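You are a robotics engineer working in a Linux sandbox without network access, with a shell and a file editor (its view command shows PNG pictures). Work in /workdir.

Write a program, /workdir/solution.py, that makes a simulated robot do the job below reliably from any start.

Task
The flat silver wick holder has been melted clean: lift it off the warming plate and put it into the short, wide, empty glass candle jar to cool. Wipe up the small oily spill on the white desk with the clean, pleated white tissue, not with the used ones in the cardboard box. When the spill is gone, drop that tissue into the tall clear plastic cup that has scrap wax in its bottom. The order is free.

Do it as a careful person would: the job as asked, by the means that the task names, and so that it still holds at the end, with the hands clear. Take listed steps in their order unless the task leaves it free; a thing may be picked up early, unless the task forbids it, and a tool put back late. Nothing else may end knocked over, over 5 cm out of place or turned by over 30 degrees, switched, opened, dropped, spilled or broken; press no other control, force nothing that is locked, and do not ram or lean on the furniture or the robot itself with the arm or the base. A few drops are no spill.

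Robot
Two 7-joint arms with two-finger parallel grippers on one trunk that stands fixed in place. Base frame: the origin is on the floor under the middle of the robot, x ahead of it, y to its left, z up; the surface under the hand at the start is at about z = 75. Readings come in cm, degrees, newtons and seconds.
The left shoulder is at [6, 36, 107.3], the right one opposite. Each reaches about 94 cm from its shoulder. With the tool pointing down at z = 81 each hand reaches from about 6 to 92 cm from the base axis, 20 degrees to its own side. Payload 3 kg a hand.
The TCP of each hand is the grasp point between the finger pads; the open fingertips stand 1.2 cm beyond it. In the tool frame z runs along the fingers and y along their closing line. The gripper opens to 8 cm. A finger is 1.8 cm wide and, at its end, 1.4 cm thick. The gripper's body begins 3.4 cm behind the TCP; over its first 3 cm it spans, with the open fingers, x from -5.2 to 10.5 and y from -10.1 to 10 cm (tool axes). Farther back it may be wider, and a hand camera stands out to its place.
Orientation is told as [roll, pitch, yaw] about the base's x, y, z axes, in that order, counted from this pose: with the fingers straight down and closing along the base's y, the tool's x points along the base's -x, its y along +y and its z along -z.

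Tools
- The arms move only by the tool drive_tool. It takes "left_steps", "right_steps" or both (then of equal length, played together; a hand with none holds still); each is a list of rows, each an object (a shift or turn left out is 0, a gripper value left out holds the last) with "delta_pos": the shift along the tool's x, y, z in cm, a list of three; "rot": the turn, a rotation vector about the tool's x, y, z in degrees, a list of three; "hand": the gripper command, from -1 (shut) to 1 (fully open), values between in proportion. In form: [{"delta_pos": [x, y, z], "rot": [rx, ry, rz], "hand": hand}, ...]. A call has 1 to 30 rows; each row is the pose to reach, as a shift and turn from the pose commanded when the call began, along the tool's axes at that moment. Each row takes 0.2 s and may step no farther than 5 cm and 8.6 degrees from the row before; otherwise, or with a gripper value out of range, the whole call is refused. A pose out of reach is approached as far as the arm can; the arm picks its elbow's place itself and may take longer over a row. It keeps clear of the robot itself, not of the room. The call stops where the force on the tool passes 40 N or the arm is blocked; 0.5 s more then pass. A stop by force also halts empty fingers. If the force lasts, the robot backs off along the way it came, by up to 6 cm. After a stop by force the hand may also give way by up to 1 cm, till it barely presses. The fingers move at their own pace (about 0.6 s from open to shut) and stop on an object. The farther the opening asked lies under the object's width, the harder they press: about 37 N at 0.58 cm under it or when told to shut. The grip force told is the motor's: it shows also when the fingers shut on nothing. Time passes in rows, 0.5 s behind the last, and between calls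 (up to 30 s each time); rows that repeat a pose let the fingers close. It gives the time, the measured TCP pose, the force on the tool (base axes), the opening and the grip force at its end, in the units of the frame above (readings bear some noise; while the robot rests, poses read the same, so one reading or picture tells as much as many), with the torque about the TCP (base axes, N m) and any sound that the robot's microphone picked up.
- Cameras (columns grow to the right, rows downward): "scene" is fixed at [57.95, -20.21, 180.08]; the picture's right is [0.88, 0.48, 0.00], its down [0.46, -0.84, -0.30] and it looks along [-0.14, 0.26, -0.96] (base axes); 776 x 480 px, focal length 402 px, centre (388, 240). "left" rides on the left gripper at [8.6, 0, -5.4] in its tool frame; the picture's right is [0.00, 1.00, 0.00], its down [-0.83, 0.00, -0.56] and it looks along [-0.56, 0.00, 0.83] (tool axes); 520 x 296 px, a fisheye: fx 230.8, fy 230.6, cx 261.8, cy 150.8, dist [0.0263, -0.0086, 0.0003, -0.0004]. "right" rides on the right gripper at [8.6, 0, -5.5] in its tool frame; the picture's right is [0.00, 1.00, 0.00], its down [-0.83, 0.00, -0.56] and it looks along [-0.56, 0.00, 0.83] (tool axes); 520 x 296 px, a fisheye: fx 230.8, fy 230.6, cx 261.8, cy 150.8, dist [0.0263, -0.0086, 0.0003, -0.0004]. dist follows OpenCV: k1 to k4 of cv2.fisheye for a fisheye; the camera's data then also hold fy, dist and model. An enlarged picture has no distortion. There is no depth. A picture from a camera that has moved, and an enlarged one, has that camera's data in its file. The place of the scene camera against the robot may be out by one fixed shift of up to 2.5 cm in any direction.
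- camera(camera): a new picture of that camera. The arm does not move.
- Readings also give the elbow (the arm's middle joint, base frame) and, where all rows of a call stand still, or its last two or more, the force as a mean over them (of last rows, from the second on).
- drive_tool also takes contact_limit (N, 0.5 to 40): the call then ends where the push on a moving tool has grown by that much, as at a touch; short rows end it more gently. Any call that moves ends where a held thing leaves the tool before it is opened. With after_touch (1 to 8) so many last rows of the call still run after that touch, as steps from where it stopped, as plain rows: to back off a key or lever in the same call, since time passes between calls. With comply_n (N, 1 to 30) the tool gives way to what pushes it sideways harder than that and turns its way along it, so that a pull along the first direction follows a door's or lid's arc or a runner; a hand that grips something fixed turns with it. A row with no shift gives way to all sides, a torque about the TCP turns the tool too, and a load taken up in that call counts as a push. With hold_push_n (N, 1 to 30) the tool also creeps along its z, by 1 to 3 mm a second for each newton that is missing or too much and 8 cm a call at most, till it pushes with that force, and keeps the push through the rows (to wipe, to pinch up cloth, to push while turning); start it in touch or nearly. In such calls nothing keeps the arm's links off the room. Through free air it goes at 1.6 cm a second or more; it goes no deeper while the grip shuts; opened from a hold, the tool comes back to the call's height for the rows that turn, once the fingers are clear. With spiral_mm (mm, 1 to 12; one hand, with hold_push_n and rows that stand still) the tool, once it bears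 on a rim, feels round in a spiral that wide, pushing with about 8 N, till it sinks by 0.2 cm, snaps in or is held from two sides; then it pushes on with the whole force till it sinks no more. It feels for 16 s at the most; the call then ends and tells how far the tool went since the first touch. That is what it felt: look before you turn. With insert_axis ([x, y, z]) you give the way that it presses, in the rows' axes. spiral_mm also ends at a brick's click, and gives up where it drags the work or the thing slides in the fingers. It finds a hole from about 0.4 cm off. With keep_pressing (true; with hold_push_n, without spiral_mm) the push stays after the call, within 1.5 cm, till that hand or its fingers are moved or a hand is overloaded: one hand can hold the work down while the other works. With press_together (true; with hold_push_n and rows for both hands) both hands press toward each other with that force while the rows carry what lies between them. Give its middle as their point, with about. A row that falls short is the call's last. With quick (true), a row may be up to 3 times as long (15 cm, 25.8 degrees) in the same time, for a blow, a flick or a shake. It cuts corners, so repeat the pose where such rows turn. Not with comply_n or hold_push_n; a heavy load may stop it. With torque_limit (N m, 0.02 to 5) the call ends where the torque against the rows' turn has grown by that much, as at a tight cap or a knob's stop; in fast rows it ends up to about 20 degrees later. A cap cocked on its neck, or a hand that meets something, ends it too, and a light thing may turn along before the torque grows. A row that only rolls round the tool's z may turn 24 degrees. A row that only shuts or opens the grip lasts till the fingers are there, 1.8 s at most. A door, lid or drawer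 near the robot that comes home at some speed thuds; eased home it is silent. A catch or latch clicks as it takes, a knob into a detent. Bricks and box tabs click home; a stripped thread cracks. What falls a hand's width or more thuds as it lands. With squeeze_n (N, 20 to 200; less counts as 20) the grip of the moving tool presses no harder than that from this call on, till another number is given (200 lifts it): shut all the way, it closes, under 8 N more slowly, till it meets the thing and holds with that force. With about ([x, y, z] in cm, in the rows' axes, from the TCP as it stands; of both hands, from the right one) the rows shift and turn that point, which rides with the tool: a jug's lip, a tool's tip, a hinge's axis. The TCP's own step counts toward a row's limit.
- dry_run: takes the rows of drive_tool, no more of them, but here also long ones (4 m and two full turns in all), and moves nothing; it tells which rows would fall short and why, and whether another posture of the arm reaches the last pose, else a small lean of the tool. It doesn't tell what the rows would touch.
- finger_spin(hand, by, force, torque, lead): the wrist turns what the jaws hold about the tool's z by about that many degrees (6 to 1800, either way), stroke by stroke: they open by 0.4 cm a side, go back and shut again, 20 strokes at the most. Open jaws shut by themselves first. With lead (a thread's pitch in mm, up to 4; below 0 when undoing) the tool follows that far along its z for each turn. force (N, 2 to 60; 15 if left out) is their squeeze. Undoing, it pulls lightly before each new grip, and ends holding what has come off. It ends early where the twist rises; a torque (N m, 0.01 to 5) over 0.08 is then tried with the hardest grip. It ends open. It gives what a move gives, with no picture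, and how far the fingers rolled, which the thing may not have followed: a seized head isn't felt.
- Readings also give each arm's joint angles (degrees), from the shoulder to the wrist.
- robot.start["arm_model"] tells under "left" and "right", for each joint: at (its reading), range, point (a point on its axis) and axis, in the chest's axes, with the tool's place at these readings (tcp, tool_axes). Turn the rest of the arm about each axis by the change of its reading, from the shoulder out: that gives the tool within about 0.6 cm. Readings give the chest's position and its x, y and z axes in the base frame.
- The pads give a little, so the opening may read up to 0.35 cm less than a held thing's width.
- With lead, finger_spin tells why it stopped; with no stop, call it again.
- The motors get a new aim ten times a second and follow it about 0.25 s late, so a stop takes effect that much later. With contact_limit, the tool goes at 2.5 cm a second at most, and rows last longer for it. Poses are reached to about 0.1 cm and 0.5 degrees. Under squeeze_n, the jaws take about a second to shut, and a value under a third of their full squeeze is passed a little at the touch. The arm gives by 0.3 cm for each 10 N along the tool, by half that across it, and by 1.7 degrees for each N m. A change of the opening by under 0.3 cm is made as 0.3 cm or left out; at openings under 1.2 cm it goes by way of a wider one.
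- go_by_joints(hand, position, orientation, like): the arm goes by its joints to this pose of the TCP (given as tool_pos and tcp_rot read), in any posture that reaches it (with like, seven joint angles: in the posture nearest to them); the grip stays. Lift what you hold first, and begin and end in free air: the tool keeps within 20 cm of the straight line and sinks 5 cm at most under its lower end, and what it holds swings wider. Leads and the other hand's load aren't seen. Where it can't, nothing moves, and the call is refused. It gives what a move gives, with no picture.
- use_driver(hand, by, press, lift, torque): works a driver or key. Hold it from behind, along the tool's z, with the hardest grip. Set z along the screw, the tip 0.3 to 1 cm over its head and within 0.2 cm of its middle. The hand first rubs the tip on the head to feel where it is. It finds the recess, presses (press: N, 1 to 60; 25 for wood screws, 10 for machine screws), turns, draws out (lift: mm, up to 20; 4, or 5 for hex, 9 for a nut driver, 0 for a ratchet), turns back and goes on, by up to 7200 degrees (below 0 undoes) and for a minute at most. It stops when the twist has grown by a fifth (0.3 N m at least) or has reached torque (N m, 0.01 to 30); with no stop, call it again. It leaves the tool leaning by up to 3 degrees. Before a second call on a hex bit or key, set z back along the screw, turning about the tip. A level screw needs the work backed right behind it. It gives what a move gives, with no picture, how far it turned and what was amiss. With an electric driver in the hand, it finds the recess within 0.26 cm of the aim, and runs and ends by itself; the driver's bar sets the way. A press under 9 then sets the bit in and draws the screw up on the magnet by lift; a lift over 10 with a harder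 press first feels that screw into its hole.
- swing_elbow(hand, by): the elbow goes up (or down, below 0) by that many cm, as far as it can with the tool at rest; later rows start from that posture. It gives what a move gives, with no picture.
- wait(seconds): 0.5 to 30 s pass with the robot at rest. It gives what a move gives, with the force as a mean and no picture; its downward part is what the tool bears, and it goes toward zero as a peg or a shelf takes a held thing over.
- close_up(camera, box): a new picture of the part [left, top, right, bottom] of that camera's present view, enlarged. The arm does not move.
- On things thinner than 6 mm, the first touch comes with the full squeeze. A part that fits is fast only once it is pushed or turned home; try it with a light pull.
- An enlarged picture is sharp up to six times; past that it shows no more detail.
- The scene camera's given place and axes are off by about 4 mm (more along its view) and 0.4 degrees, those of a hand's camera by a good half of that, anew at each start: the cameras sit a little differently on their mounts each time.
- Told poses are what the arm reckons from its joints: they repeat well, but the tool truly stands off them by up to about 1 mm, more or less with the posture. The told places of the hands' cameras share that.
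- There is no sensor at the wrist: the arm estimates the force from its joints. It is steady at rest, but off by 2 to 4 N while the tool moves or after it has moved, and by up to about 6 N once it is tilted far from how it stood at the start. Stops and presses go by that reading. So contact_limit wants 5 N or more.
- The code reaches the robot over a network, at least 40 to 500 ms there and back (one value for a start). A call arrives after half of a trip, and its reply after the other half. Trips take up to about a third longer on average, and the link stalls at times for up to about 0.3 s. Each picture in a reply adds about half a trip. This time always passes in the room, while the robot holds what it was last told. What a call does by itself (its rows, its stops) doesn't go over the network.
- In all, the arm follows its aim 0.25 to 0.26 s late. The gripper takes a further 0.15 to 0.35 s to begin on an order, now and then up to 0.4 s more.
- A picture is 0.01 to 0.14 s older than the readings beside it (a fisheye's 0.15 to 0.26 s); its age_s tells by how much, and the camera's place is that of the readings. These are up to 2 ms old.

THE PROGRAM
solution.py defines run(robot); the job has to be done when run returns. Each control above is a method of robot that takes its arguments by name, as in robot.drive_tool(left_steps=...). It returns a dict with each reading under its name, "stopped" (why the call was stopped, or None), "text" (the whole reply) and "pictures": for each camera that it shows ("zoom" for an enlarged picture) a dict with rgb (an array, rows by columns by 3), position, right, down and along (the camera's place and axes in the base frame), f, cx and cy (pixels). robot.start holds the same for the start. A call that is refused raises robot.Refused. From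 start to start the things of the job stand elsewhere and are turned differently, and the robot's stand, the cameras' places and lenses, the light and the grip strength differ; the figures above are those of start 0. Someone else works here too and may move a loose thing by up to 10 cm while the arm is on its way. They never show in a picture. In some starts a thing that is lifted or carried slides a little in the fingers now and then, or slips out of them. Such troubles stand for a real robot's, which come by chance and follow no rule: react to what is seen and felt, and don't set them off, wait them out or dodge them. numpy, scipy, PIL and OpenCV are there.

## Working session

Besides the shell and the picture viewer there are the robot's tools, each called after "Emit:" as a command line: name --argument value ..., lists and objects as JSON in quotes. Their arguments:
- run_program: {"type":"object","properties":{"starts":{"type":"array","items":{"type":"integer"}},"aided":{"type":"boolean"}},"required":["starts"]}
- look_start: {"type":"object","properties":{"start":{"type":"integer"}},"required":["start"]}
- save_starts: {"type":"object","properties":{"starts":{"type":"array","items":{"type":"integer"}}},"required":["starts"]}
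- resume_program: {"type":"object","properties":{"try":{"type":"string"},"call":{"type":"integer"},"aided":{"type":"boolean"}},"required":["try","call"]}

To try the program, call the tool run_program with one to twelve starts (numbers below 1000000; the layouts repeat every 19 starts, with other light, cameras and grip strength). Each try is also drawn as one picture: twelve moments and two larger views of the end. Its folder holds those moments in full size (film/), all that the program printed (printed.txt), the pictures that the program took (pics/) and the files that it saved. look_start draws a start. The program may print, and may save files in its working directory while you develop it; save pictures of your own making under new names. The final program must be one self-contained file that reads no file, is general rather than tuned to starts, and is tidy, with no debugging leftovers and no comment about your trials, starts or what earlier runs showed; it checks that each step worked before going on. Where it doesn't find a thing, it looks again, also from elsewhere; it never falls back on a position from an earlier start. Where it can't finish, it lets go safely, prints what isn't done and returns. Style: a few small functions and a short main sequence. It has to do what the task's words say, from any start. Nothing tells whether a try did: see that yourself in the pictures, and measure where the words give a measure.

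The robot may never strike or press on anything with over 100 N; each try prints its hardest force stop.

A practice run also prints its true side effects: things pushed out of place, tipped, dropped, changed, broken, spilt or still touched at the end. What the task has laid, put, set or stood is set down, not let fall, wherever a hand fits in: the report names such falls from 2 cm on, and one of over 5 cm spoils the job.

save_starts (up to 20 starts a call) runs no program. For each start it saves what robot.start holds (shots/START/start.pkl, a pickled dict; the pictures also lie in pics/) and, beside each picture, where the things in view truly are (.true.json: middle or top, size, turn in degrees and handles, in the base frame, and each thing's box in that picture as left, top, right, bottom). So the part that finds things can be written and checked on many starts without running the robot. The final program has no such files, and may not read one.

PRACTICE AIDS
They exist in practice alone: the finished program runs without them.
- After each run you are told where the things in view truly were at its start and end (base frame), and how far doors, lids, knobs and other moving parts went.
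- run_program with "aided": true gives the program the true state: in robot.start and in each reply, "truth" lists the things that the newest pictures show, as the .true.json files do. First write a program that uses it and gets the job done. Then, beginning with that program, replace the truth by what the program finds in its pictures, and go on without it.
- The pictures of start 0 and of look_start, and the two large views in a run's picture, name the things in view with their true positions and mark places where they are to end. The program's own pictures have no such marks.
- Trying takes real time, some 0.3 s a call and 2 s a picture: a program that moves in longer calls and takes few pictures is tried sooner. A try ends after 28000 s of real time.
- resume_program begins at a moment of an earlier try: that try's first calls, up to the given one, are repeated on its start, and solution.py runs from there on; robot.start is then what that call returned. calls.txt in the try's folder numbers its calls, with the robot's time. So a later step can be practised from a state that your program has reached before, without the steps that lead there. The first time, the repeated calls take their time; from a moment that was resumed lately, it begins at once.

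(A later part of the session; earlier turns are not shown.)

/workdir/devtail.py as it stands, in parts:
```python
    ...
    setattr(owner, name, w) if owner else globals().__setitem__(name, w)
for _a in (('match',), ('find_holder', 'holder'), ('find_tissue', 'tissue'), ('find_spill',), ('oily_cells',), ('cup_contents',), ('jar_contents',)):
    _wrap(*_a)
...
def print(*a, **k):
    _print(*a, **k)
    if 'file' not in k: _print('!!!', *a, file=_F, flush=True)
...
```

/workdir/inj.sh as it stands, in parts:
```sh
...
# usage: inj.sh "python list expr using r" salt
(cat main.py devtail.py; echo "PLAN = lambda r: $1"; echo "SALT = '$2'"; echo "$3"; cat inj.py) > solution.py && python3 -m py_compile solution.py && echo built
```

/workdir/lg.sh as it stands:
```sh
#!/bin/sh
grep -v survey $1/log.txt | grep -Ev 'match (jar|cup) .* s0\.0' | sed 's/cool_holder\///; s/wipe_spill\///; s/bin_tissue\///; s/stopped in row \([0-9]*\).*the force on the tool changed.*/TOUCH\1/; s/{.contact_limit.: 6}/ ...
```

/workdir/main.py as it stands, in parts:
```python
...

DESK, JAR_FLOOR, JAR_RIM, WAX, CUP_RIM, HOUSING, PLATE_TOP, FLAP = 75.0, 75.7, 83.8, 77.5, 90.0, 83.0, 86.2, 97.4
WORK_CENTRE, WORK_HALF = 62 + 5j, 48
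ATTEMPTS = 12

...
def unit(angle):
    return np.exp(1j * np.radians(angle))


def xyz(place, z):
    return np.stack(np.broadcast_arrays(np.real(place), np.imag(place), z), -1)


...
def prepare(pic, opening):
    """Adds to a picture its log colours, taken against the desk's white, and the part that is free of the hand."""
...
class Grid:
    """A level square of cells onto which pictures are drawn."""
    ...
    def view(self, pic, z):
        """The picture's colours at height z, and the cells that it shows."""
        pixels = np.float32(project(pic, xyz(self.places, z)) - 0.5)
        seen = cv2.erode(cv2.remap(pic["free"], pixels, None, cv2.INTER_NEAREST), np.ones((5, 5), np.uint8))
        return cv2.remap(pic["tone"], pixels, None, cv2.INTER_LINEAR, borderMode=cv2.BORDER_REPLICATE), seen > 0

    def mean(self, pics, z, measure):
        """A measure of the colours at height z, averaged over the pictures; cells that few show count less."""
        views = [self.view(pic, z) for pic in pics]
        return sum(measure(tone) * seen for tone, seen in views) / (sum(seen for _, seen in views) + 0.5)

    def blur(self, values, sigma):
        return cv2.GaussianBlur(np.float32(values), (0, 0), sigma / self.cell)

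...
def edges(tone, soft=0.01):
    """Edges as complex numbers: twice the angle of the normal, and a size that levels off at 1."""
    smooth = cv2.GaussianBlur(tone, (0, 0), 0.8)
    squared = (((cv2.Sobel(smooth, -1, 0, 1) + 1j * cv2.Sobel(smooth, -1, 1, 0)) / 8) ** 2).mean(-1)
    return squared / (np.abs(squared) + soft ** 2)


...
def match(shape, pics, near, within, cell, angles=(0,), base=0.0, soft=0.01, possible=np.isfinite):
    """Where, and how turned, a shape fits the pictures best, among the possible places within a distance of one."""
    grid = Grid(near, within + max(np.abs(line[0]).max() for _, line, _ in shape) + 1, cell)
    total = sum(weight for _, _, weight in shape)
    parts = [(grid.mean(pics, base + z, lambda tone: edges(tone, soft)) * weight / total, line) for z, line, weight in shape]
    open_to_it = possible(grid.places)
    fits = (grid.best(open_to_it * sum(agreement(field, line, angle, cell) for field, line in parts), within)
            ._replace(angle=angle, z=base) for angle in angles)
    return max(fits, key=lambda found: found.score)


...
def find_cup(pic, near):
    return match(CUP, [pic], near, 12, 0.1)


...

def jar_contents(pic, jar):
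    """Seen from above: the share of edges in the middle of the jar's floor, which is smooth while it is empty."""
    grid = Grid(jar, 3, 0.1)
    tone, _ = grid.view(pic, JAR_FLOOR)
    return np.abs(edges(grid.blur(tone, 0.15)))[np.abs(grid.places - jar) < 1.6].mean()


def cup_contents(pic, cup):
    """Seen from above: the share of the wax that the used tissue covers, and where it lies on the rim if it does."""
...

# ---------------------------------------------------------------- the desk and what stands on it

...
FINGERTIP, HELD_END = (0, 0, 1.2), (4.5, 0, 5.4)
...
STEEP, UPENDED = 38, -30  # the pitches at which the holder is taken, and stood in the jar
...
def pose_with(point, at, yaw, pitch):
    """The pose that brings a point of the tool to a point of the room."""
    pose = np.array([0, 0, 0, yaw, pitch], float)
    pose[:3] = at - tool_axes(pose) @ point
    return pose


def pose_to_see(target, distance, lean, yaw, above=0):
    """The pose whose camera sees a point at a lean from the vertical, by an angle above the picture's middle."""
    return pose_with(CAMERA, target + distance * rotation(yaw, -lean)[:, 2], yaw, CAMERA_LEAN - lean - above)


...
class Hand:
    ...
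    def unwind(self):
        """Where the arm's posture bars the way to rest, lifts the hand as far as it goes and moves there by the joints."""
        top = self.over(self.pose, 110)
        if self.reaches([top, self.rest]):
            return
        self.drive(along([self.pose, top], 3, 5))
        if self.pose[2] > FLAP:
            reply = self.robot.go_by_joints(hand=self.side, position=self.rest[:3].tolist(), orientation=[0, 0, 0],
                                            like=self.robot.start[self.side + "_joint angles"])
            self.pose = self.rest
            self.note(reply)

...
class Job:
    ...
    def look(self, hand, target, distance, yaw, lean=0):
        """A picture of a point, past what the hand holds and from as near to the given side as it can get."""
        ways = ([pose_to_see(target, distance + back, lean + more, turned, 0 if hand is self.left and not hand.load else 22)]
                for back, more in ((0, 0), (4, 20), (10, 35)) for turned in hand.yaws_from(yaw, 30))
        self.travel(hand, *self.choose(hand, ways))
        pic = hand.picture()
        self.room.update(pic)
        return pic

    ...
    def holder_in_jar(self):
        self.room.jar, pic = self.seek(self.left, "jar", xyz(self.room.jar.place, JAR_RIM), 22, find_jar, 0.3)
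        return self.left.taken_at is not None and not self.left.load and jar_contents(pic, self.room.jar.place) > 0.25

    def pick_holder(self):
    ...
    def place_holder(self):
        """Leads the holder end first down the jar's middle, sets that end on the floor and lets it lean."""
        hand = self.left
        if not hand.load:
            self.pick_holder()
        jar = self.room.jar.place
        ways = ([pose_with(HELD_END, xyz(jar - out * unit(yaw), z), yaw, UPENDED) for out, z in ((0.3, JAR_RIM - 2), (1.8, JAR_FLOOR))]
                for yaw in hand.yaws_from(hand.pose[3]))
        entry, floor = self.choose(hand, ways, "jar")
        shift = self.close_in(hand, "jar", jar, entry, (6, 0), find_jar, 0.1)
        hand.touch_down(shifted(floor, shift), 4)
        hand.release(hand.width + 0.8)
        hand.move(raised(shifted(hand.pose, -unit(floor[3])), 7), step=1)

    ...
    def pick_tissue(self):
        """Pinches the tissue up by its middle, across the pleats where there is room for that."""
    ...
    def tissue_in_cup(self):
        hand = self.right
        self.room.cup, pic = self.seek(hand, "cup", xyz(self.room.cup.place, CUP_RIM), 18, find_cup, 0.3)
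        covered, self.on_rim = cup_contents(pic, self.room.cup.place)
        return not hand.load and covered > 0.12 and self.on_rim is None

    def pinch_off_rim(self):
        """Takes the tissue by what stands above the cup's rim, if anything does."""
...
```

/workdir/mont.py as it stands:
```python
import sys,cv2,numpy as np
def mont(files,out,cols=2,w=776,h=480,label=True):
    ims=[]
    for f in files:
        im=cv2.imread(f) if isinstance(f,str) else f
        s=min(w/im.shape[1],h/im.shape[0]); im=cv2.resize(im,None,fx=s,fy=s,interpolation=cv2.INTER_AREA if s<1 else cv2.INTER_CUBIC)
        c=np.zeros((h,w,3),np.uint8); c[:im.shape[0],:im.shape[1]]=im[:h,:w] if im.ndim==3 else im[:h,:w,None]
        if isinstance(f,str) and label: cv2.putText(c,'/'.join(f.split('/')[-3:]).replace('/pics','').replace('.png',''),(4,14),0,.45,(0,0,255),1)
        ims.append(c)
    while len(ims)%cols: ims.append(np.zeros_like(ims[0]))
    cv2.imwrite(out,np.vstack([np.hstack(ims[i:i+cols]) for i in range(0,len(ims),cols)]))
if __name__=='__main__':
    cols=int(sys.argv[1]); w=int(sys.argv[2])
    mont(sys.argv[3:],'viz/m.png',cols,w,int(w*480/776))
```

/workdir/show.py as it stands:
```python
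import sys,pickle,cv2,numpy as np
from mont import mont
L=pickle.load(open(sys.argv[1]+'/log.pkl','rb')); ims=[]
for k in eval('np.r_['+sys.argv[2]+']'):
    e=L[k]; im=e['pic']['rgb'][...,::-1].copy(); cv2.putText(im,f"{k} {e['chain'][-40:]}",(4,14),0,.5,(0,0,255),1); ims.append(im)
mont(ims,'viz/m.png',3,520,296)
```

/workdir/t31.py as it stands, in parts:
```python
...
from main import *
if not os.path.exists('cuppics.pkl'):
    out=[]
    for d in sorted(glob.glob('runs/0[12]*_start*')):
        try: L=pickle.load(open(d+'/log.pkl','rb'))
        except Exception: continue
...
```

Emit:
run_program --starts '[2014,2015,2016,2017,2018,2019,2020,2021,2022,2023]' --aided true

```text
start 2014: the program ran to its end; ended at 259 s after 144 calls; force stops 0; side effects: none; picture: runs/029_start2014/film.png
truly, at the start (base frame, cm): waxy wick holder middle [68.7, 14.8, 86.5], turned -86.0 degrees; empty candle jar middle [37.4, 27.8, 79.4], turned 67.0 degrees; tissue middle [63.9, -12.7, 75.5], its own corners [[56.7, -11.7, 75.0], [62.5, -19.8, 75.2], [71.1, -13.8, 75.4], [65.1, -5.5, 75.0]], 85% lying open; plastic cup middle [63.8, -26.2, 82.5], turned -7.0 degrees; warming plate dial middle [60.2, 17.5, 79.5], turned to 0.0 degrees (shut 0.0, open 210.0); warming plate middle [69.1, 20.1, 80.6], turned -82.0 degrees; front box flap middle [92.1, 3.1, 97.4], turned to 181.1 degrees (shut 0.0, open 200.0)
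truly, at the end (base frame, cm): waxy wick holder middle [37.6, 27.3, 80.3], turned -89.0 degrees; empty candle jar middle [37.6, 28.0, 79.4], turned 68.0 degrees; tissue middle [62.7, -25.9, 78.4], its own corners [[64.1, -24.1, 79.0], [61.0, -27.3, 80.3], [62.3, -23.8, 77.4], [62.6, -24.3, 79.7]], 14% lying open; plastic cup middle [63.8, -26.2, 82.5], turned -7.0 degrees; heat gun switch middle [65.8, 54.1, 80.3], turned to -0.0 degrees (shut 0.0, open 24.0); heat gun cord middle [69.8, 75.1, 94.7]; heat gun middle [65.0, 50.2, 77.4], turned -103.0 degrees
truly, parts that move: warming plate dial turns from 0 (shut) to 210 (open) degrees: 0 at the start, 0 to 0 on the way, 0 at the end; front box flap turns from 0 (shut) to 200 (open) degrees: 181.1 at the start, 181.1 to 181.1 on the way, 181.1 at the end; warming plate switch turns from 0 (shut) to 24 (open) degrees: -0 at the start, -0 to -0 on the way, -0 at the end; heat gun switch turns from 0 (shut) to 24 (open) degrees: -0 at the start, -0 to -0 on the way, -0 at the end; left box flap turns from 0 (shut) to 200 (open) degrees: 158.1 at the start, 158.1 to 158.1 on the way, 158.1 at the end; tare key slides from 0 (shut) to 2 (open) mm: -0 at the start, -0 to -0 on the way, -0 at the end; right box flap turns from 0 (shut) to 200 (open) degrees: 136.1 at the start, 136.1 to 136.1 on the way, 136.1 at the end

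start 2015: the program ran to its end; ended at 302 s after 161 calls; force stops 0; side effects: none; picture: runs/029_start2015/film.png
truly, at the start (base frame, cm): waxy wick holder middle [66.0, 19.7, 86.6], turned 90.0 degrees; empty candle jar middle [31.1, 23.9, 79.4], turned -27.0 degrees; tissue middle [58.9, -12.7, 75.5], its own corners [[51.7, -11.7, 75.0], [57.5, -19.8, 75.2], [66.1, -13.8, 75.4], [60.1, -5.5, 75.0]], 85% lying open; plastic cup middle [63.5, -26.1, 82.5], turned -79.0 degrees; warming plate middle [64.1, 20.1, 80.6], turned -82.0 degrees; warming plate dial middle [55.2, 17.5, 79.5], turned to 0.0 degrees (shut 0.0, open 210.0); front box flap middle [87.1, 3.1, 97.4], turned to 181.1 degrees (shut 0.0, open 200.0); warming plate switch middle [66.8, 5.5, 80.6], turned to -0.0 degrees (shut 0.0, open 24.0)
truly, at the end (base frame, cm): waxy wick holder middle [31.1, 23.4, 80.3], turned 75.0 degrees; empty candle jar middle [31.2, 24.0, 79.4], turned -27.0 degrees; tissue middle [63.6, -27.2, 78.7], its own corners [[61.5, -25.5, 77.4], [61.7, -26.4, 82.3], [64.3, -29.1, 81.6], [65.7, -25.6, 77.4]], 14% lying open; plastic cup middle [63.5, -26.1, 82.5], turned -79.0 degrees; heat gun switch middle [60.8, 54.0, 80.3], turned to -0.0 degrees (shut 0.0, open 24.0); heat gun cord middle [64.9, 75.1, 94.7]; heat gun middle [60.0, 50.2, 77.4], turned -103.0 degrees
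truly, parts that move: warming plate dial turns from 0 (shut) to 210 (open) degrees: 0 at the start, 0 to 0 on the way, 0 at the end; front box flap turns from 0 (shut) to 200 (open) degrees: 181.1 at the start, 181.1 to 181.1 on the way, 181.1 at the end; warming plate switch turns from 0 (shut) to 24 (open) degrees: -0 at the start, -0 to -0 on the way, -0 at the end; heat gun switch turns from 0 (shut) to 24 (open) degrees: -0 at the start, -0 to -0 on the way, -0 at the end; tare key slides from 0 (shut) to 2 (open) mm: -0 at the start, -0 to -0 on the way, -0 at the end; left box flap turns from 0 (shut) to 200 (open) degrees: 158.1 at the start, 158.1 to 158.1 on the way, 158.1 at the end; right box flap turns from 0 (shut) to 200 (open) degrees: 136.1 at the start, 136.1 to 136.1 on the way, 136.1 at the end
Looking again: the wick holder is no longer where it was

start 2016: the program ran to its end; ended at 289 s after 161 calls; force stops 0; side effects: none; picture: runs/029_start2016/film.png
truly, at the start (base frame, cm): waxy wick holder middle [55.7, 35.3, 86.6], turned -81.0 degrees; empty candle jar middle [40.8, 39.5, 79.4], turned 175.0 degrees; tissue middle [53.9, -2.7, 75.5], its own corners [[46.7, -1.7, 75.0], [52.5, -9.8, 75.2], [61.1, -3.8, 75.4], [55.1, 4.5, 75.0]], 85% lying open; plastic cup middle [77.5, -8.0, 82.5], turned -84.0 degrees; front box flap middle [82.1, 13.1, 97.4], turned to 181.1 degrees (shut 0.0, open 200.0); warming plate middle [59.1, 30.1, 80.6], turned -82.0 degrees; right box flap middle [95.5, -0.9, 100.2], turned to 136.1 degrees (shut 0.0, open 200.0); warming plate dial middle [50.2, 27.5, 79.5], turned to 0.0 degrees (shut 0.0, open 210.0); used tissue middle [87.8, 12.9, 95.9], its own corners [[85.9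, 13.3, 98.5], [86.5, 11.3, 97.9], [91.2, 9.5, 94.3], [87.9, 17.5, 95.4]], 90% lying open; warming plate switch middle [61.8, 15.5, 80.6], turned to -0.0 degrees (shut 0.0, open 24.0)
truly, at the end (base frame, cm): waxy wick holder middle [41.1, 39.2, 80.3], turned -58.0 degrees; empty candle jar middle [40.8, 39.7, 79.4], turned 176.0 degrees; tissue middle [76.9, -8.1, 78.7], its own corners [[79.4, -6.2, 78.9], [77.6, -9.7, 77.4], [78.0, -9.0, 78.2], [76.6, -7.1, 80.4]], 13% lying open; plastic cup middle [77.5, -8.0, 82.5], turned -84.0 degrees; heat gun switch middle [55.9, 64.0, 80.3], turned to -0.0 degrees (shut 0.0, open 24.0); heat gun middle [55.0, 60.2, 77.4], turned -103.0 degrees; warming plate dial middle [50.2, 27.5, 79.5], turned to 0.0 degrees (shut 0.0, open 210.0); warming plate middle [59.1, 30.1, 80.6], turned -82.0 degrees; fan rotor middle [47.3, -76.1, 82.4], turned to 0.0 degrees (shut 0.0, open 360.0); fan head middle [47.4, -77.1, 82.4], turned to -0.0 degrees (shut 0.0, open 25.0); heat gun cord middle [59.9, 85.1, 94.7]
truly, parts that move: front box flap turns from 0 (shut) to 200 (open) degrees: 181.1 at the start, 181.1 to 181.1 on the way, 181.1 at the end; right box flap turns from 0 (shut) to 200 (open) degrees: 136.1 at the start, 136.1 to 136.1 on the way, 136.1 at the end; warming plate dial turns from 0 (shut) to 210 (open) degrees: 0 at the start, 0 to 0 on the way, 0 at the end; warming plate switch turns from 0 (shut) to 24 (open) degrees: -0 at the start, -0 to -0 on the way, -0 at the end; left box flap turns from 0 (shut) to 200 (open) degrees: 158.1 at the start, 158.1 to 158.1 on the way, 158.1 at the end; back box flap turns from 0 (shut) to 200 (open) degrees: 89 at the start, 89 to 89 on the way, 89 at the end; heat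 gun switch turns from 0 (shut) to 24 (open) degrees: -0 at the start, -0 to -0 on the way, -0 at the end; tare key slides from 0 (shut) to 2 (open) mm: -0 at the start, -0 to -0 on the way, -0 at the end
Looking again: the wick holder is no longer where it was

start 2017: the program ran to its end; ended at 252 s after 155 calls; force stops 0; side effects: none; picture: runs/029_start2017/film.png
truly, at the start (base frame, cm): waxy wick holder middle [62.0, 26.6, 86.6], turned 4.0 degrees; empty candle jar middle [33.1, 8.0, 79.4], turned -28.0 degrees; tissue middle [58.9, -12.7, 75.5], its own corners [[51.7, -11.7, 75.0], [57.5, -19.8, 75.2], [66.1, -13.8, 75.4], [60.1, -5.5, 75.0]], 85% lying open; plastic cup middle [67.0, -24.5, 82.5], turned 171.0 degrees; warming plate dial middle [55.2, 17.5, 79.5], turned to 0.0 degrees (shut 0.0, open 210.0); warming plate middle [64.1, 20.1, 80.6], turned -82.0 degrees; front box flap middle [87.1, 3.1, 97.4], turned to 181.1 degrees (shut 0.0, open 200.0)
truly, at the end (base frame, cm): waxy wick holder middle [33.6, 8.0, 80.3], turned -3.0 degrees; empty candle jar middle [33.0, 8.0, 79.4], turned -28.0 degrees; tissue middle [67.1, -26.5, 86.0], its own corners [[64.8, -26.6, 86.2], [68.1, -27.2, 88.2], [70.4, -23.8, 86.2], [66.6, -27.4, 82.6]], 12% lying open; plastic cup middle [67.0, -24.5, 82.5], turned 171.0 degrees; heat gun switch middle [60.8, 54.1, 80.3], turned to -0.0 degrees (shut 0.0, open 24.0); heat gun cord middle [64.8, 75.1, 94.7]; heat gun middle [60.0, 50.2, 77.4], turned -103.0 degrees
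truly, parts that move: warming plate dial turns from 0 (shut) to 210 (open) degrees: 0 at the start, 0 to 0 on the way, 0 at the end; front box flap turns from 0 (shut) to 200 (open) degrees: 181.1 at the start, 181.1 to 181.1 on the way, 181.1 at the end; heat gun switch turns from 0 (shut) to 24 (open) degrees: -0 at the start, -0 to -0 on the way, -0 at the end; left box flap turns from 0 (shut) to 200 (open) degrees: 158.1 at the start, 158.1 to 158.1 on the way, 158.1 at the end; warming plate switch turns from 0 (shut) to 24 (open) degrees: -0 at the start, -0 to -0 on the way, -0 at the end; tare key slides from 0 (shut) to 2 (open) mm: -0 at the start, -0 to -0 on the way, -0 at the end; right box flap turns from 0 (shut) to 200 (open) degrees: 136.1 at the start, 136.1 to 136.1 on the way, 136.1 at the end

start 2018: the program ran to its end; ended at 275 s after 142 calls; force stops 0; side effects: none; picture: runs/029_start2018/film.png
truly, at the start (base frame, cm): waxy wick holder middle [62.7, 23.6, 86.6], turned -94.0 degrees; empty candle jar middle [37.1, 27.8, 79.4], turned 10.0 degrees; tissue middle [58.9, -12.7, 75.5], its own corners [[51.7, -11.7, 75.0], [57.5, -19.8, 75.2], [66.1, -13.8, 75.4], [60.1, -5.5, 75.0]], 85% lying open; plastic cup middle [54.1, -26.3, 82.5], turned -22.0 degrees; warming plate dial middle [55.2, 17.5, 79.5], turned to 0.0 degrees (shut 0.0, open 210.0); warming plate middle [64.1, 20.1, 80.6], turned -82.0 degrees; warming plate switch middle [66.8, 5.6, 80.6], turned to -0.0 degrees (shut 0.0, open 24.0); front box flap middle [87.1, 3.1, 97.4], turned to 181.1 degrees (shut 0.0, open 200.0)
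truly, at the end (base frame, cm): waxy wick holder middle [37.2, 27.4, 80.3], turned -93.0 degrees; empty candle jar middle [37.2, 28.0, 79.4], turned 9.0 degrees; tissue middle [54.7, -25.5, 79.2], its own corners [[56.9, -26.9, 77.7], [55.2, -27.1, 77.4], [52.6, -29.0, 82.1], [55.9, -23.8, 80.7]], 19% lying open; plastic cup middle [54.1, -26.3, 82.5], turned -22.0 degrees; heat gun switch middle [60.8, 54.1, 80.3], turned to -0.0 degrees (shut 0.0, open 24.0); heat gun cord middle [64.8, 75.1, 94.7]; heat gun middle [60.0, 50.2, 77.4], turned -103.0 degrees
truly, parts that move: warming plate dial turns from 0 (shut) to 210 (open) degrees: 0 at the start, 0 to 0 on the way, 0 at the end; warming plate switch turns from 0 (shut) to 24 (open) degrees: -0 at the start, -0 to -0 on the way, -0 at the end; front box flap turns from 0 (shut) to 200 (open) degrees: 181.1 at the start, 181.1 to 181.1 on the way, 181.1 at the end; heat gun switch turns from 0 (shut) to 24 (open) degrees: -0 at the start, -0 to -0 on the way, -0 at the end; left box flap turns from 0 (shut) to 200 (open) degrees: 158.1 at the start, 158.1 to 158.1 on the way, 158.1 at the end; tare key slides from 0 (shut) to 2 (open) mm: -0 at the start, -0 to -0 on the way, -0 at the end; right box flap turns from 0 (shut) to 200 (open) degrees: 136.1 at the start, 136.1 to 136.1 on the way, 136.1 at the end

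start 2019: the program ran to its end; ended at 217 s after 134 calls; force stops 0; side effects: none; picture: runs/029_start2019/film.png
truly, at the start (base frame, cm): waxy wick holder middle [62.7, 17.0, 86.6], turned -113.0 degrees; empty candle jar middle [34.2, 19.8, 79.4], turned 24.0 degrees; tissue middle [58.9, -12.7, 75.5], its own corners [[51.7, -11.7, 75.0], [57.5, -19.8, 75.2], [66.1, -13.8, 75.4], [60.1, -5.5, 75.0]], 85% lying open; plastic cup middle [80.8, -22.1, 82.5], turned 146.0 degrees; warming plate middle [64.1, 20.1, 80.6], turned -82.0 degrees; warming plate dial middle [55.2, 17.5, 79.5], turned to 0.0 degrees (shut 0.0, open 210.0); front box flap middle [87.1, 3.1, 97.4], turned to 181.1 degrees (shut 0.0, open 200.0); right box flap middle [100.5, -10.9, 100.2], turned to 136.1 degrees (shut 0.0, open 200.0)
truly, at the end (base frame, cm): waxy wick holder middle [34.2, 19.3, 80.3], turned -104.0 degrees; empty candle jar middle [34.3, 20.0, 79.4], turned 24.0 degrees; tissue middle [79.8, -22.3, 79.4], its own corners [[79.7, -19.3, 81.1], [79.1, -24.7, 82.1], [82.8, -22.7, 80.5], [80.4, -19.5, 78.8]], 18% lying open; plastic cup middle [80.8, -22.1, 82.5], turned 146.0 degrees; heat gun switch middle [60.8, 54.0, 80.3], turned to -0.0 degrees (shut 0.0, open 24.0); heat gun cord middle [64.9, 75.1, 94.7]; heat gun middle [60.0, 50.2, 77.4], turned -103.0 degrees
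truly, parts that move: warming plate dial turns from 0 (shut) to 210 (open) degrees: 0 at the start, 0 to 0 on the way, 0 at the end; front box flap turns from 0 (shut) to 200 (open) degrees: 181.1 at the start, 181.1 to 181.1 on the way, 181.1 at the end; right box flap turns from 0 (shut) to 200 (open) degrees: 136.1 at the start, 136.1 to 136.1 on the way, 136.1 at the end; warming plate switch turns from 0 (shut) to 24 (open) degrees: -0 at the start, -0 to -0 on the way, -0 at the end; heat gun switch turns from 0 (shut) to 24 (open) degrees: -0 at the start, -0 to -0 on the way, -0 at the end; tare key slides from 0 (shut) to 2 (open) mm: -0 at the start, -0 to -0 on the way, -0 at the end; left box flap turns from 0 (shut) to 200 (open) degrees: 158.1 at the start, 158.1 to 158.1 on the way, 158.1 at the end

start 2020: the program ran to its end; ended at 248 s after 146 calls; force stops 0; side effects: none; picture: runs/029_start2020/film.png
truly, at the start (base frame, cm): waxy wick holder middle [68.5, 22.3, 86.6], turned -16.0 degrees; empty candle jar middle [50.3, -1.7, 79.4], turned 36.0 degrees; tissue middle [63.9, -12.7, 75.5], its own corners [[56.7, -11.7, 75.0], [62.5, -19.8, 75.2], [71.1, -13.8, 75.4], [65.1, -5.5, 75.0]], 85% lying open; plastic cup middle [72.6, -28.7, 82.5], turned -44.0 degrees; warming plate dial middle [60.2, 17.5, 79.5], turned to 0.0 degrees (shut 0.0, open 210.0); warming plate middle [69.1, 20.1, 80.6], turned -82.0 degrees; front box flap middle [92.1, 3.1, 97.4], turned to 181.1 degrees (shut 0.0, open 200.0); warming plate switch middle [71.8, 5.5, 80.6], turned to -0.0 degrees (shut 0.0, open 24.0)
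truly, at the end (base frame, cm): waxy wick holder middle [50.6, -1.9, 80.3], turned -16.0 degrees; empty candle jar middle [50.0, -1.8, 79.4], turned 35.0 degrees; tissue middle [72.5, -28.7, 78.4], its own corners [[70.8, -29.0, 77.4], [71.6, -26.4, 79.5], [74.3, -30.4, 77.4], [70.6, -29.5, 78.0]], 13% lying open; plastic cup middle [72.6, -28.7, 82.5], turned -44.0 degrees; heat gun switch middle [65.8, 54.0, 80.3], turned to -0.0 degrees (shut 0.0, open 24.0); heat gun cord middle [69.9, 75.1, 94.7]; heat gun middle [65.0, 50.2, 77.4], turned -103.0 degrees
truly, parts that move: warming plate dial turns from 0 (shut) to 210 (open) degrees: 0 at the start, 0 to 0 on the way, 0 at the end; front box flap turns from 0 (shut) to 200 (open) degrees: 181.1 at the start, 181.1 to 181.1 on the way, 181.1 at the end; warming plate switch turns from 0 (shut) to 24 (open) degrees: -0 at the start, -0 to -0 on the way, -0 at the end; heat gun switch turns from 0 (shut) to 24 (open) degrees: -0 at the start, -0 to -0 on the way, -0 at the end; left box flap turns from 0 (shut) to 200 (open) degrees: 158.1 at the start, 158.1 to 158.1 on the way, 158.1 at the end; right box flap turns from 0 (shut) to 200 (open) degrees: 136.1 at the start, 136.1 to 136.1 on the way, 136.1 at the end

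start 2021: the program ran to its end; ended at 235 s after 146 calls; force stops 0; side effects: none; picture: runs/029_start2021/film.png
truly, at the start (base frame, cm): waxy wick holder middle [65.6, 16.1, 86.6], turned 27.0 degrees; empty candle jar middle [33.1, 5.0, 79.4], turned 178.0 degrees; tissue middle [58.9, -12.7, 75.5], its own corners [[51.7, -11.7, 75.0], [57.5, -19.8, 75.2], [66.1, -13.8, 75.4], [60.1, -5.5, 75.0]], 85% lying open; plastic cup middle [74.6, -7.8, 82.5], turned -120.0 degrees; front box flap middle [87.1, 3.1, 97.4], turned to 181.1 degrees (shut 0.0, open 200.0); warming plate middle [64.1, 20.1, 80.6], turned -82.0 degrees; left box flap middle [99.4, 19.0, 98.8], turned to 158.1 degrees (shut 0.0, open 200.0); warming plate dial middle [55.2, 17.5, 79.5], turned to 0.0 degrees (shut 0.0, open 210.0); used tissue middle [92.8, 2.9, 95.9], its own corners [[90.9, 3.3, 98.5], [91.5, 1.3, 97.9], [96.2, -0.5, 94.3], [92.9, 7.5, 95.4]], 90% lying open; warming plate switch middle [66.8, 5.6, 80.6], turned to -0.0 degrees (shut 0.0, open 24.0)
truly, at the end (base frame, cm): waxy wick holder middle [33.0, 4.5, 80.3], turned 29.0 degrees; empty candle jar middle [33.6, 4.8, 79.4], turned 177.0 degrees; tissue middle [75.1, -7.8, 78.4], its own corners [[72.7, -6.4, 77.4], [73.8, -9.7, 77.6], [77.2, -9.3, 80.5], [77.3, -7.1, 77.4]], 15% lying open; plastic cup middle [74.6, -7.8, 82.5], turned -120.0 degrees; heat gun switch middle [60.8, 54.1, 80.3], turned to -0.0 degrees (shut 0.0, open 24.0); heat gun cord middle [64.8, 75.1, 94.7]; heat gun middle [60.0, 50.2, 77.4], turned -103.0 degrees
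truly, parts that move: front box flap turns from 0 (shut) to 200 (open) degrees: 181.1 at the start, 181.1 to 181.1 on the way, 181.1 at the end; left box flap turns from 0 (shut) to 200 (open) degrees: 158.1 at the start, 158.1 to 158.1 on the way, 158.1 at the end; warming plate dial turns from 0 (shut) to 210 (open) degrees: 0 at the start, 0 to 0 on the way, 0 at the end; warming plate switch turns from 0 (shut) to 24 (open) degrees: -0 at the start, -0 to -0 on the way, -0 at the end; heat gun switch turns from 0 (shut) to 24 (open) degrees: -0 at the start, -0 to -0 on the way, -0 at the end; right box flap turns from 0 (shut) to 200 (open) degrees: 136.1 at the start, 136.1 to 136.1 on the way, 136.1 at the end; tare key slides from 0 (shut) to 2 (open) mm: -0 at the start, -0 to -0 on the way, -0 at the end

start 2022: the program ran to its end; ended at 230 s after 144 calls; force stops 0; side effects: none; picture: runs/029_start2022/film.png
truly, at the start (base frame, cm): waxy wick holder middle [65.4, 22.2, 86.6], turned -9.0 degrees; empty candle jar middle [45.8, 6.6, 79.4], turned 113.0 degrees; tissue middle [58.9, -7.7, 75.5], its own corners [[51.7, -6.7, 75.0], [57.5, -14.8, 75.2], [66.1, -8.8, 75.4], [60.1, -0.5, 75.0]], 85% lying open; plastic cup middle [65.5, -22.5, 82.5], turned 140.0 degrees; warming plate dial middle [55.2, 22.5, 79.5], turned to 0.0 degrees (shut 0.0, open 210.0); front box flap middle [87.1, 8.1, 97.4], turned to 181.1 degrees (shut 0.0, open 200.0); warming plate switch middle [66.8, 10.6, 80.6], turned to -0.0 degrees (shut 0.0, open 24.0); warming plate middle [64.1, 25.1, 80.6], turned -82.0 degrees; used tissue middle [92.8, 7.9, 95.9], its own corners [[90.9, 8.3, 98.5], [91.5, 6.3, 97.9], [96.2, 4.5, 94.3],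 [92.9, 12.5, 95.4]], 90% lying open
truly, at the end (base frame, cm): waxy wick holder middle [46.3, 6.5, 80.3], turned -16.0 degrees; empty candle jar middle [45.7, 6.7, 79.4], turned 113.0 degrees; tissue middle [65.5, -22.4, 78.2], its own corners [[63.8, -23.7, 77.4], [63.6, -22.4, 79.7], [65.6, -22.8, 80.3], [66.7, -24.3, 78.5]], 16% lying open; plastic cup middle [65.5, -22.3, 82.5], turned 140.0 degrees; heat gun middle [60.0, 55.2, 77.4], turned -103.0 degrees; heat gun cord middle [64.8, 80.1, 94.7]; warming plate dial middle [55.2, 22.5, 79.5], turned to 0.0 degrees (shut 0.0, open 210.0)
truly, parts that move: warming plate dial turns from 0 (shut) to 210 (open) degrees: 0 at the start, 0 to 0 on the way, 0 at the end; front box flap turns from 0 (shut) to 200 (open) degrees: 181.1 at the start, 181.1 to 181.1 on the way, 181.1 at the end; warming plate switch turns from 0 (shut) to 24 (open) degrees: -0 at the start, -0 to -0 on the way, -0 at the end; left box flap turns from 0 (shut) to 200 (open) degrees: 158.1 at the start, 158.1 to 158.1 on the way, 158.1 at the end; right box flap turns from 0 (shut) to 200 (open) degrees: 136.1 at the start, 136.1 to 136.1 on the way, 136.1 at the end; tare key slides from 0 (shut) to 2 (open) mm: -0 at the start, -0 to -0 on the way, -0 at the end; heat gun switch turns from 0 (shut) to 24 (open) degrees: -0 at the start, -0 to -0 on the way, -0 at the end

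start 2023: the program ran to its end; ended at 271 s after 149 calls; force stops 0; side effects: none; picture: runs/029_start2023/film.png
truly, at the start (base frame, cm): waxy wick holder middle [68.1, 22.5, 86.6], turned 49.0 degrees; empty candle jar middle [48.7, 34.0, 79.4], turned -36.0 degrees; tissue middle [63.9, -12.7, 75.5], its own corners [[56.7, -11.7, 75.0], [62.5, -19.8, 75.2], [71.1, -13.8, 75.4], [65.1, -5.5, 75.0]], 85% lying open; plastic cup middle [77.6, -19.4, 82.5], turned 48.0 degrees; warming plate dial middle [60.2, 17.5, 79.5], turned to 0.0 degrees (shut 0.0, open 210.0); warming plate middle [69.1, 20.1, 80.6], turned -82.0 degrees
truly, at the end (base frame, cm): waxy wick holder middle [48.5, 34.5, 80.0], turned 96.0 degrees; empty candle jar middle [48.5, 34.3, 79.4], turned -35.0 degrees; tissue middle [78.5, -19.0, 79.1], its own corners [[77.1, -16.5, 78.3], [79.9, -21.0, 77.7], [79.9, -21.5, 81.5], [77.8, -16.5, 79.6]], 16% lying open; plastic cup middle [77.6, -19.4, 82.5], turned 48.0 degrees; heat gun switch middle [65.8, 54.0, 80.3], turned to -0.0 degrees (shut 0.0, open 24.0); heat gun cord middle [69.9, 75.1, 94.7]; heat gun middle [65.0, 50.2, 77.4], turned -103.0 degrees
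truly, parts that move: warming plate dial turns from 0 (shut) to 210 (open) degrees: 0 at the start, 0 to 0 on the way, 0 at the end; warming plate switch turns from 0 (shut) to 24 (open) degrees: -0 at the start, -0 to -0 on the way, -0 at the end; front box flap turns from 0 (shut) to 200 (open) degrees: 181.1 at the start, 181.1 to 181.1 on the way, 181.1 at the end; heat gun switch turns from 0 (shut) to 24 (open) degrees: -0 at the start, -0 to -0 on the way, -0 at the end; right box flap turns from 0 (shut) to 200 (open) degrees: 136.1 at the start, 136.1 to 136.1 on the way, 136.1 at the end; left box flap turns from 0 (shut) to 200 (open) degrees: 158.1 at the start, 158.1 to 158.1 on the way, 158.1 at the end; tare key slides from 0 (shut) to 2 (open) mm: -0 at the start, -0 to -0 on the way, -0 at the end
```

```bash
cd /workdir && W=200 ./lg.sh runs/029_start2017 | grep -v 'dry:' | grep -v match | tail -28; python3 show.py runs/029_start2017 '-3:0'; for d in runs/029_*; do python3 - $d <<'E'
import re,sys
q=[list(map(int,m.groups())) for m in re.finditer(r' q (-?\d+) (-?\d+) (-?\d+) (-?\d+)',open(sys.argv[1]+'/log.txt').read())]
print(sys.argv[1],'q4max',max(a[0] for a in q),'|q5|max',max(abs(a[1]) for a in q),'q6min',min(a[2] for a in q),'dry fails',open(sys.argv[1]+'/log.txt').read().count('dry:'))
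E
done
```

```text
133 226s achieve/drop_tissue/close_in/travel right 8 [67.2, -24.23, 99.77] [ 0 0 15] w 0.2 8.3 F [2 1 1] q 106 9 56 -10 
135 picture 24 achieve/drop_tissue/close_in
 moved tissue [67.2, -24.6, 99.0] -> [66.8, -24.7, 91.9]
136 230s achieve/drop_tissue/close_in right 15 CL [66.81, -24.35, 92.68] [ 0 0 15] w 0.2 7.8 F [3 1 3] q 110 13 48 -12 
138 picture 25 achieve/drop_tissue/close_in
 moved tissue [66.8, -24.7, 91.9] -> [66.8, -24.8, 87.3]
139 234s achieve/drop_tissue/close_in right 10 CL [66.81, -24.32, 87.69] [ 0 0 15] w 0.2 8.1 F [ 1 -1 3] q 111 16 42 -14 
141 picture 26 achieve/drop_tissue/close_in
 moved tissue [66.8, -24.8, 87.3] -> [66.8, -24.8, 88.2]
142 237s achieve/drop_tissue right 3 [66.82, -24.29, 88.81] [ 0 0 15] w 0.2 8.0 F [2 0 0] q 111 15 43 -14 
 moved tissue [66.8, -24.8, 88.2] -> [66.9, -25.2, 88.0]
143 238s achieve/drop_tissue right 1 [66.82, -24.29, 88.81] [ 0 0 15] w 1.8 0.0 F [2 0 0] q 111 15 43 -14 
 moved tissue [66.9, -25.2, 88.0] -> [67.0, -25.2, 88.5]
144 239s achieve/drop_tissue right 2 [66.9, -24.25, 89.64] [ 0 0 15] w 1.8 0.1 F [1 0 0] q 111 14 44 -13 
 moved tissue [67.0, -25.2, 88.5] -> [67.1, -25.7, 88.3]
145 240s achieve/drop_tissue right 1 [66.89, -24.26, 89.63] [ 0 0 15] w 3.6 0.0 F [1 0 0] q 111 14 44 -13 
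 moved tissue [67.1, -25.7, 88.3] -> [67.0, -25.7, 88.8]
146 242s achieve/drop_tissue right 5 [66.88, -24.33, 91.73] [ 0 0 15] w 3.6 0.0 F [ 2 -1 2] q 111 13 46 -12 
 moved tissue [67.0, -25.7, 88.8] -> [67.2, -26.7, 88.4]
147 243s achieve/drop_tissue right 1 [66.88, -24.32, 91.73] [ 0 0 15] w 7.0 0.1 F [ 2 -1 2] q 111 13 46 -12 
 moved tissue [67.2, -26.7, 88.4] -> [67.1, -26.5, 86.0]
148 245s achieve/drop_tissue right 8 [66.89, -24.32, 99.69] [ 0 0 15] w 7.0 0.1 F [ 2 -1 0] q 107 9 56 -10 
149 247s achieve/drop_tissue right 1 [66.87, -24.34, 99.74] [ 0 0 15] w 0.0 28.1 F [ 2 -1 1] q 107 9 56 -10 
151 248s achieve/tissue_in_cup/seek/look/travel right 3 [74.46, -24.12, 100.96] [ 0 12 0] w 0.0 27.2 F [ 1 -2 3] q 68 17 85 1 
153 picture 27 achieve/tissue_in_cup/seek/look
 cup_contents 0.19 None 
154 250s achieve/withdraw/travel left 1 [44.97, 47.88, 114.95] [0 0 0] w 2.45 0.0 F [ 0 -1 1] q 134 -10 73 -7 
155 252s achieve/withdraw/travel right 10 [44.95, -47.99, 115.0] [0 0 0] w 0.0 27.0 F [1 2 1] q 133 -18 75 0 
runs/029_start2014 q4max 168 |q5|max 69 q6min 9 dry fails 3
runs/029_start2015 q4max 173 |q5|max 68 q6min 4 dry fails 2
runs/029_start2016 q4max 167 |q5|max 80 q6min 4 dry fails 3
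runs/029_start2017 q4max 169 |q5|max 35 q6min -10 dry fails 0
runs/029_start2018 q4max 169 |q5|max 70 q6min 1 dry fails 0
runs/029_start2019 q4max 168 |q5|max 68 q6min 3 dry fails 5
runs/029_start2020 q4max 154 |q5|max 87 q6min 7 dry fails 4
runs/029_start2021 q4max 161 |q5|max 78 q6min 4 dry fails 4
runs/029_start2022 q4max 160 |q5|max 112 q6min 5 dry fails 2
runs/029_start2023 q4max 154 |q5|max 65 q6min 8 dry fails 7
```

View /workdir/viz/m.png

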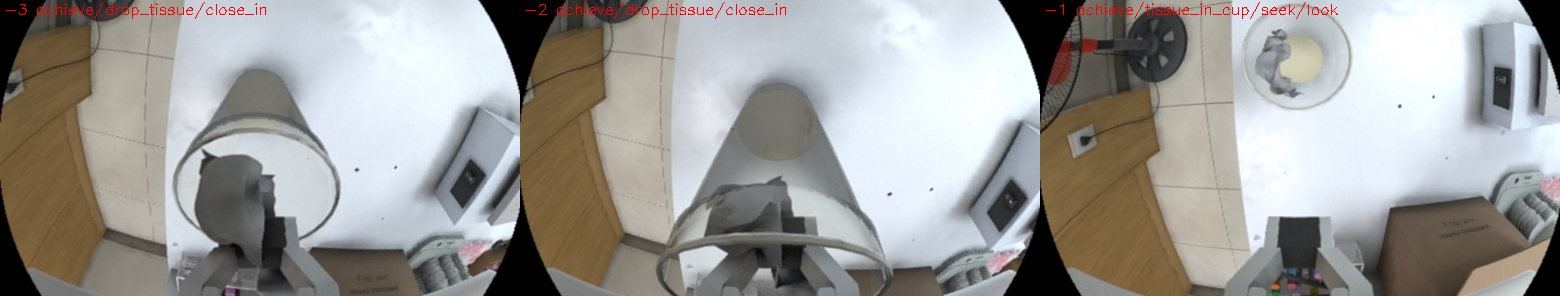

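```bash
cd /workdir && rm cuppics.pkl && cat > t32.py <<'E'
import glob,pickle,os,numpy as np
from main import *
if not os.path.exists('cuppics.pkl'):
    out=[]
    for d in sorted(glob.glob('runs/0[123]*_start*')):
        try: L=pickle.load(open(d+'/log.pkl','rb'))
        except Exception: continue
        if not L or not isinstance(L[0],dict): continue
        for k,e in enumerate(L):
            if 'tissue_in_cup' in e['chain'] and 'survey' not in e['chain'] and 'plastic cup' in e['truth']:
                out.append((d[5:],k,e))
    pickle.dump(out,open('cuppics.pkl','wb'))
rows=[]
for d,k,e in pickle.load(open('cuppics.pkl','rb')):
    pic=prepare(e['pic'],e['width']); cup=complex(*e['truth']['plastic cup']['centre'][:2]); t=e['truth']['tissue']['centre']
    cup=find_cup(pic,cup).place
    held=0.06<e['width']<1
    dist=abs(complex(*t[:2])-cup)
    state='held' if held else 'desk' if dist>5 or t[2]<77 else 'rim' if t[2]>88 else 'in'
    grid=Grid(cup,7,0.1); distance=np.abs(grid.places-cup)
    r=[]
    for z,rad,th,pt in ((WAX,3.1,-.25,.15),(CUP_RIM,3.5,-.25,.15),(CUP_RIM,3.5,-.35,.15),(CUP_RIM,3.5,-.45,.2),(CUP_RIM,3,-.35,.15),(CUP_RIM,2.6,-.3,.15)):
        tone,seen=grid.view(pic,z)
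        r+=[(seen&(tone.mean(-1)<th)&(np.ptp(tone,axis=-1)<pt))[distance<rad].mean()]
    tone,seen=grid.view(pic,CUP_RIM)
    ed=np.abs(edges(grid.blur(tone,.1),.02))
    r+=[ed[distance<3.3].mean()]
    rows.append((state,d,k,r))
for s in ('held','desk','rim','in'):
    R=np.array([r for st,_,_,r in rows if st==s]); print(s,len(R)); print(' min',R.min(0).round(2)); print(' p10',np.percentile(R,10,axis=0).round(2)); print(' p90',np.percentile(R,90,axis=0).round(2)); print(' max',R.max(0).round(2))
for st,d,k,r in rows:
    if d.endswith('2017') or d=='025_start8': print(st,d,k,np.round(r,2))
E
python3 t32.py
```

```text
held 45
 min [0.   0.08 0.   0.   0.   0.05 0.26]
 p10 [0.01 0.1  0.01 0.   0.01 0.08 0.26]
 p90 [0.04 0.18 0.04 0.   0.06 0.18 0.28]
 max [0.06 0.22 0.07 0.   0.08 0.21 0.3 ]
desk 21
 min [0.01 0.05 0.   0.   0.   0.02 0.26]
 p10 [0.01 0.09 0.01 0.   0.   0.07 0.27]
 p90 [0.03 0.17 0.03 0.01 0.04 0.14 0.3 ]
 max [0.04 0.21 0.03 0.02 0.04 0.16 0.3 ]
rim 5
 min [0.01 0.34 0.2  0.17 0.19 0.28 0.42]
 p10 [0.01 0.34 0.2  0.17 0.19 0.28 0.42]
 p90 [0.07 0.36 0.24 0.19 0.23 0.29 0.46]
 max [0.09 0.37 0.25 0.19 0.25 0.29 0.47]
in 44
 min [0.2  0.22 0.13 0.09 0.17 0.31 0.41]
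 p10 [0.31 0.26 0.15 0.13 0.21 0.35 0.44]
 p90 [0.84 0.43 0.29 0.25 0.4  0.6  0.52]
 max [0.95 0.45 0.35 0.34 0.44 0.66 0.55]
held 025_start8 26 [0.05 0.15 0.03 0.   0.04 0.15 0.27]
in 025_start8 27 [0.51 0.45 0.35 0.34 0.44 0.55 0.5 ]
held 029_start2017 23 [0.05 0.18 0.04 0.   0.06 0.19 0.27]
in 029_start2017 27 [0.2  0.38 0.27 0.16 0.34 0.43 0.44]
```

```bash
cd /workdir && python3 - <<'E'
s=open('t32.py').read()
a=s.index("    for z,rad,th,pt in"); b=s.index("    rows.append")
s=s[:a]+'''    for z,rad,bl,soft in ((CUP_RIM,3.3,.1,.02),(CUP_RIM,3.3,.15,.01),(CUP_RIM,3.0,.15,.01),(CUP_RIM,3.3,.15,.02),(CUP_RIM,3.0,.1,.02),(CUP_RIM,3.3,.1,.03),(WAX,2.4,.15,.01)):
        tone,seen=grid.view(pic,z)
        r+=[np.abs(edges(grid.blur(tone,bl),soft))[distance<rad].mean()]
'''+s[b:]
open('t33.py','w').write(s)
E
python3 t33.py
```

```text
held 45
 min [0.26 0.47 0.51 0.25 0.29 0.15 0.03]
 p10 [0.26 0.48 0.52 0.25 0.3  0.16 0.05]
 p90 [0.28 0.5  0.54 0.27 0.32 0.18 0.1 ]
 max [0.3  0.52 0.55 0.28 0.33 0.19 0.1 ]
desk 21
 min [0.26 0.47 0.52 0.25 0.29 0.16 0.05]
 p10 [0.27 0.48 0.52 0.25 0.3  0.17 0.05]
 p90 [0.3  0.52 0.55 0.28 0.32 0.19 0.07]
 max [0.3  0.52 0.55 0.29 0.33 0.2  0.08]
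rim 5
 min [0.42 0.6  0.61 0.41 0.41 0.32 0.13]
 p10 [0.42 0.62 0.62 0.42 0.42 0.32 0.13]
 p90 [0.46 0.66 0.66 0.45 0.46 0.35 0.19]
 max [0.47 0.68 0.67 0.47 0.47 0.36 0.21]
in 44
 min [0.41 0.63 0.67 0.4  0.46 0.29 0.3 ]
 p10 [0.44 0.66 0.72 0.43 0.5  0.32 0.6 ]
 p90 [0.52 0.73 0.8  0.52 0.6  0.4  0.86]
 max [0.55 0.75 0.82 0.55 0.63 0.43 0.91]
held 025_start8 26 [0.27 0.49 0.53 0.25 0.3  0.17 0.08]
in 025_start8 27 [0.5  0.69 0.73 0.49 0.54 0.39 0.6 ]
held 029_start2017 23 [0.27 0.48 0.53 0.26 0.31 0.17 0.04]
in 029_start2017 27 [0.44 0.64 0.67 0.42 0.46 0.33 0.3 ]
```

```bash
cd /workdir && python3 - <<'E'
s=open('main.py').read()
def rep(a,b):
    global s
    assert s.count(a)==1,(s.count(a),a)
    s=s.replace(a,b)
a=s.index("def jar_contents"); b=s.index("# ---------------------------------------------------------------- the desk and what")
s=s[:a]+'''def edge_share(pic, place, z, radius):
    """The share of edges within a circle; in a vessel seen from above, it grows when something lies inside."""
    grid = Grid(place, radius + 1.5, 0.1)
    tone, _ = grid.view(pic, z)
    return np.abs(edges(grid.blur(tone, 0.15)))[np.abs(grid.places - place) < radius].mean()


def tissue_on_rim(pic, cup):
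    """Seen from above: where the used tissue lies on the cup's rim, if it does."""
    grid = Grid(cup, 5, 0.1)
    tone, seen = grid.view(pic, CUP_RIM)
    grey = seen & (tone.mean(-1) < -0.25) & (np.ptp(tone, axis=-1) < 0.15)
    rim = np.abs(np.abs(grid.places - cup) - 4.3) < 0.6
    return grid.places[grey].mean() if grey[rim].mean() > 0.23 else None


'''+s[b:]
rep('''        return self.left.taken_at is not None and not self.left.load and jar_contents(pic, self.room.jar.place) > 0.25
''','''        let_go = self.left.taken_at is not None and not self.left.load
        return let_go and edge_share(pic, self.room.jar.place, JAR_FLOOR, 1.6) > 0.25
''')
rep('''        covered, self.on_rim = cup_contents(pic, self.room.cup.place)
        return not hand.load and covered > 0.12 and self.on_rim is None
''','''        self.on_rim = tissue_on_rim(pic, self.room.cup.place)
        return not hand.load and self.on_rim is None and edge_share(pic, self.room.cup.place, CUP_RIM, 3) > 0.6
''')
rep('''    parts = [(grid.mean(pics, base + z, lambda tone: edges(tone, soft)) * weight / total, line) for z, line, weight in shape]
''','''    parts = [(grid.mean(pics, base + z, lambda tone: edges(tone, soft)) * weight / total, line)
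             for z, line, weight in shape]
''')
rep('''"""Where the arm's posture bars the way to rest, lifts the hand as far as it goes and moves there by the joints."""''',
    '''"""Where the arm's posture bars the way to rest, lifts the hand and takes it there by the joints."""''')
rep('''        ways = ([pose_to_see(target, distance + back, lean + more, turned, 0 if hand is self.left and not hand.load else 22)]
''','''        above = 0 if hand is self.left and not hand.load else 22
        ways = ([pose_to_see(target, distance + back, lean + more, turned, above)]
''')
rep('''        ways = ([pose_with(HELD_END, xyz(jar - out * unit(yaw), z), yaw, UPENDED) for out, z in ((0.3, JAR_RIM - 2), (1.8, JAR_FLOOR))]
''','''        stages = (0.3, JAR_RIM - 2), (1.8, JAR_FLOOR)
        ways = ([pose_with(HELD_END, xyz(jar - aside * unit(yaw), z), yaw, UPENDED) for aside, z in stages]
''')
rep('''        if not hand.load:
            (self.pick_tissue if self.on_rim is None else self.pinch_off_rim)()
''','''        if not hand.load and self.on_rim is None:
            self.pick_tissue()
        elif not hand.load:
            self.pinch_off_rim()
''')
rep('''DESK, JAR_FLOOR, JAR_RIM, WAX, CUP_RIM, HOUSING, PLATE_TOP, FLAP = 75.0, 75.7, 83.8, 77.5, 90.0, 83.0, 86.2, 97.4
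WORK_CENTRE, WORK_HALF = 62 + 5j, 48
''','''# Heights of the desk and of the things that stand on it.
DESK = 75.0
JAR_FLOOR, JAR_RIM = DESK + 0.7, DESK + 8.8
WAX, CUP_RIM = DESK + 2.5, DESK + 15
HOUSING, PLATE_TOP = DESK + 8, DESK + 11.2
FLAP = DESK + 22.4

WORK_CENTRE, WORK_HALF = 62 + 5j, 48  # the area in reach, which is searched
''')
open('main.py','w').write(s)
d=open('devtail.py').read()
d=d.replace("('cup_contents',), ('jar_contents',)","('tissue_on_rim',), ('edge_share',)")
open('devtail.py','w').write(d)
E
awk 'length>120{print FILENAME": "FNR": "length}' main.py
cat > t34.py <<'E'
import pickle,numpy as np,ast,re
from main import *
R={}
for d,k,e in pickle.load(open('cuppics.pkl','rb')):
    pic=prepare(e['pic'],e['width']); cup=complex(*e['truth']['plastic cup']['centre'][:2]); t=e['truth']['tissue']['centre']
    cup=find_cup(pic,cup).place
    state='held' if 0.06<e['width']<1 else 'desk' if abs(complex(*t[:2])-cup)>5 or t[2]<77 else 'rim' if t[2]>88 else 'in'
    R.setdefault(state,[]).append((edge_share(pic,cup,CUP_RIM,3),tissue_on_rim(pic,cup) is not None))
for s,r in R.items(): r=np.array(r); print(s,len(r),r[:,0].min().round(2),r[:,0].max().round(2),'on rim',r[:,1].sum())
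src=open('main.py').read()
names={n.name for n in ast.walk(ast.parse(src)) if isinstance(n,(ast.FunctionDef,ast.ClassDef))}|set(re.findall(r'\b[A-Z][A-Z_]{2,}\b',src))
print('used once:',[n for n in names if len(re.findall(r'\b'+n+r'\b',src))<2])
E
python3 t34.py; python3 -c "
from main import *
print(PLATE_TOP==86.2, PLATE_TOP, JAR_RIM, FLAP)"; wc -l main.py
```

```text
held 45 0.51 0.55 on rim 0.0
in 44 0.67 0.82 on rim 0.0
desk 21 0.52 0.55 on rim 0.0
rim 5 0.61 0.67 on rim 5.0
used once: ['INTER_NEAREST', 'BORDER_REPLICATE', 'BORDER_CONSTANT', 'run', 'INTER_LINEAR']
True 86.2 83.8 97.4
831 main.py
```

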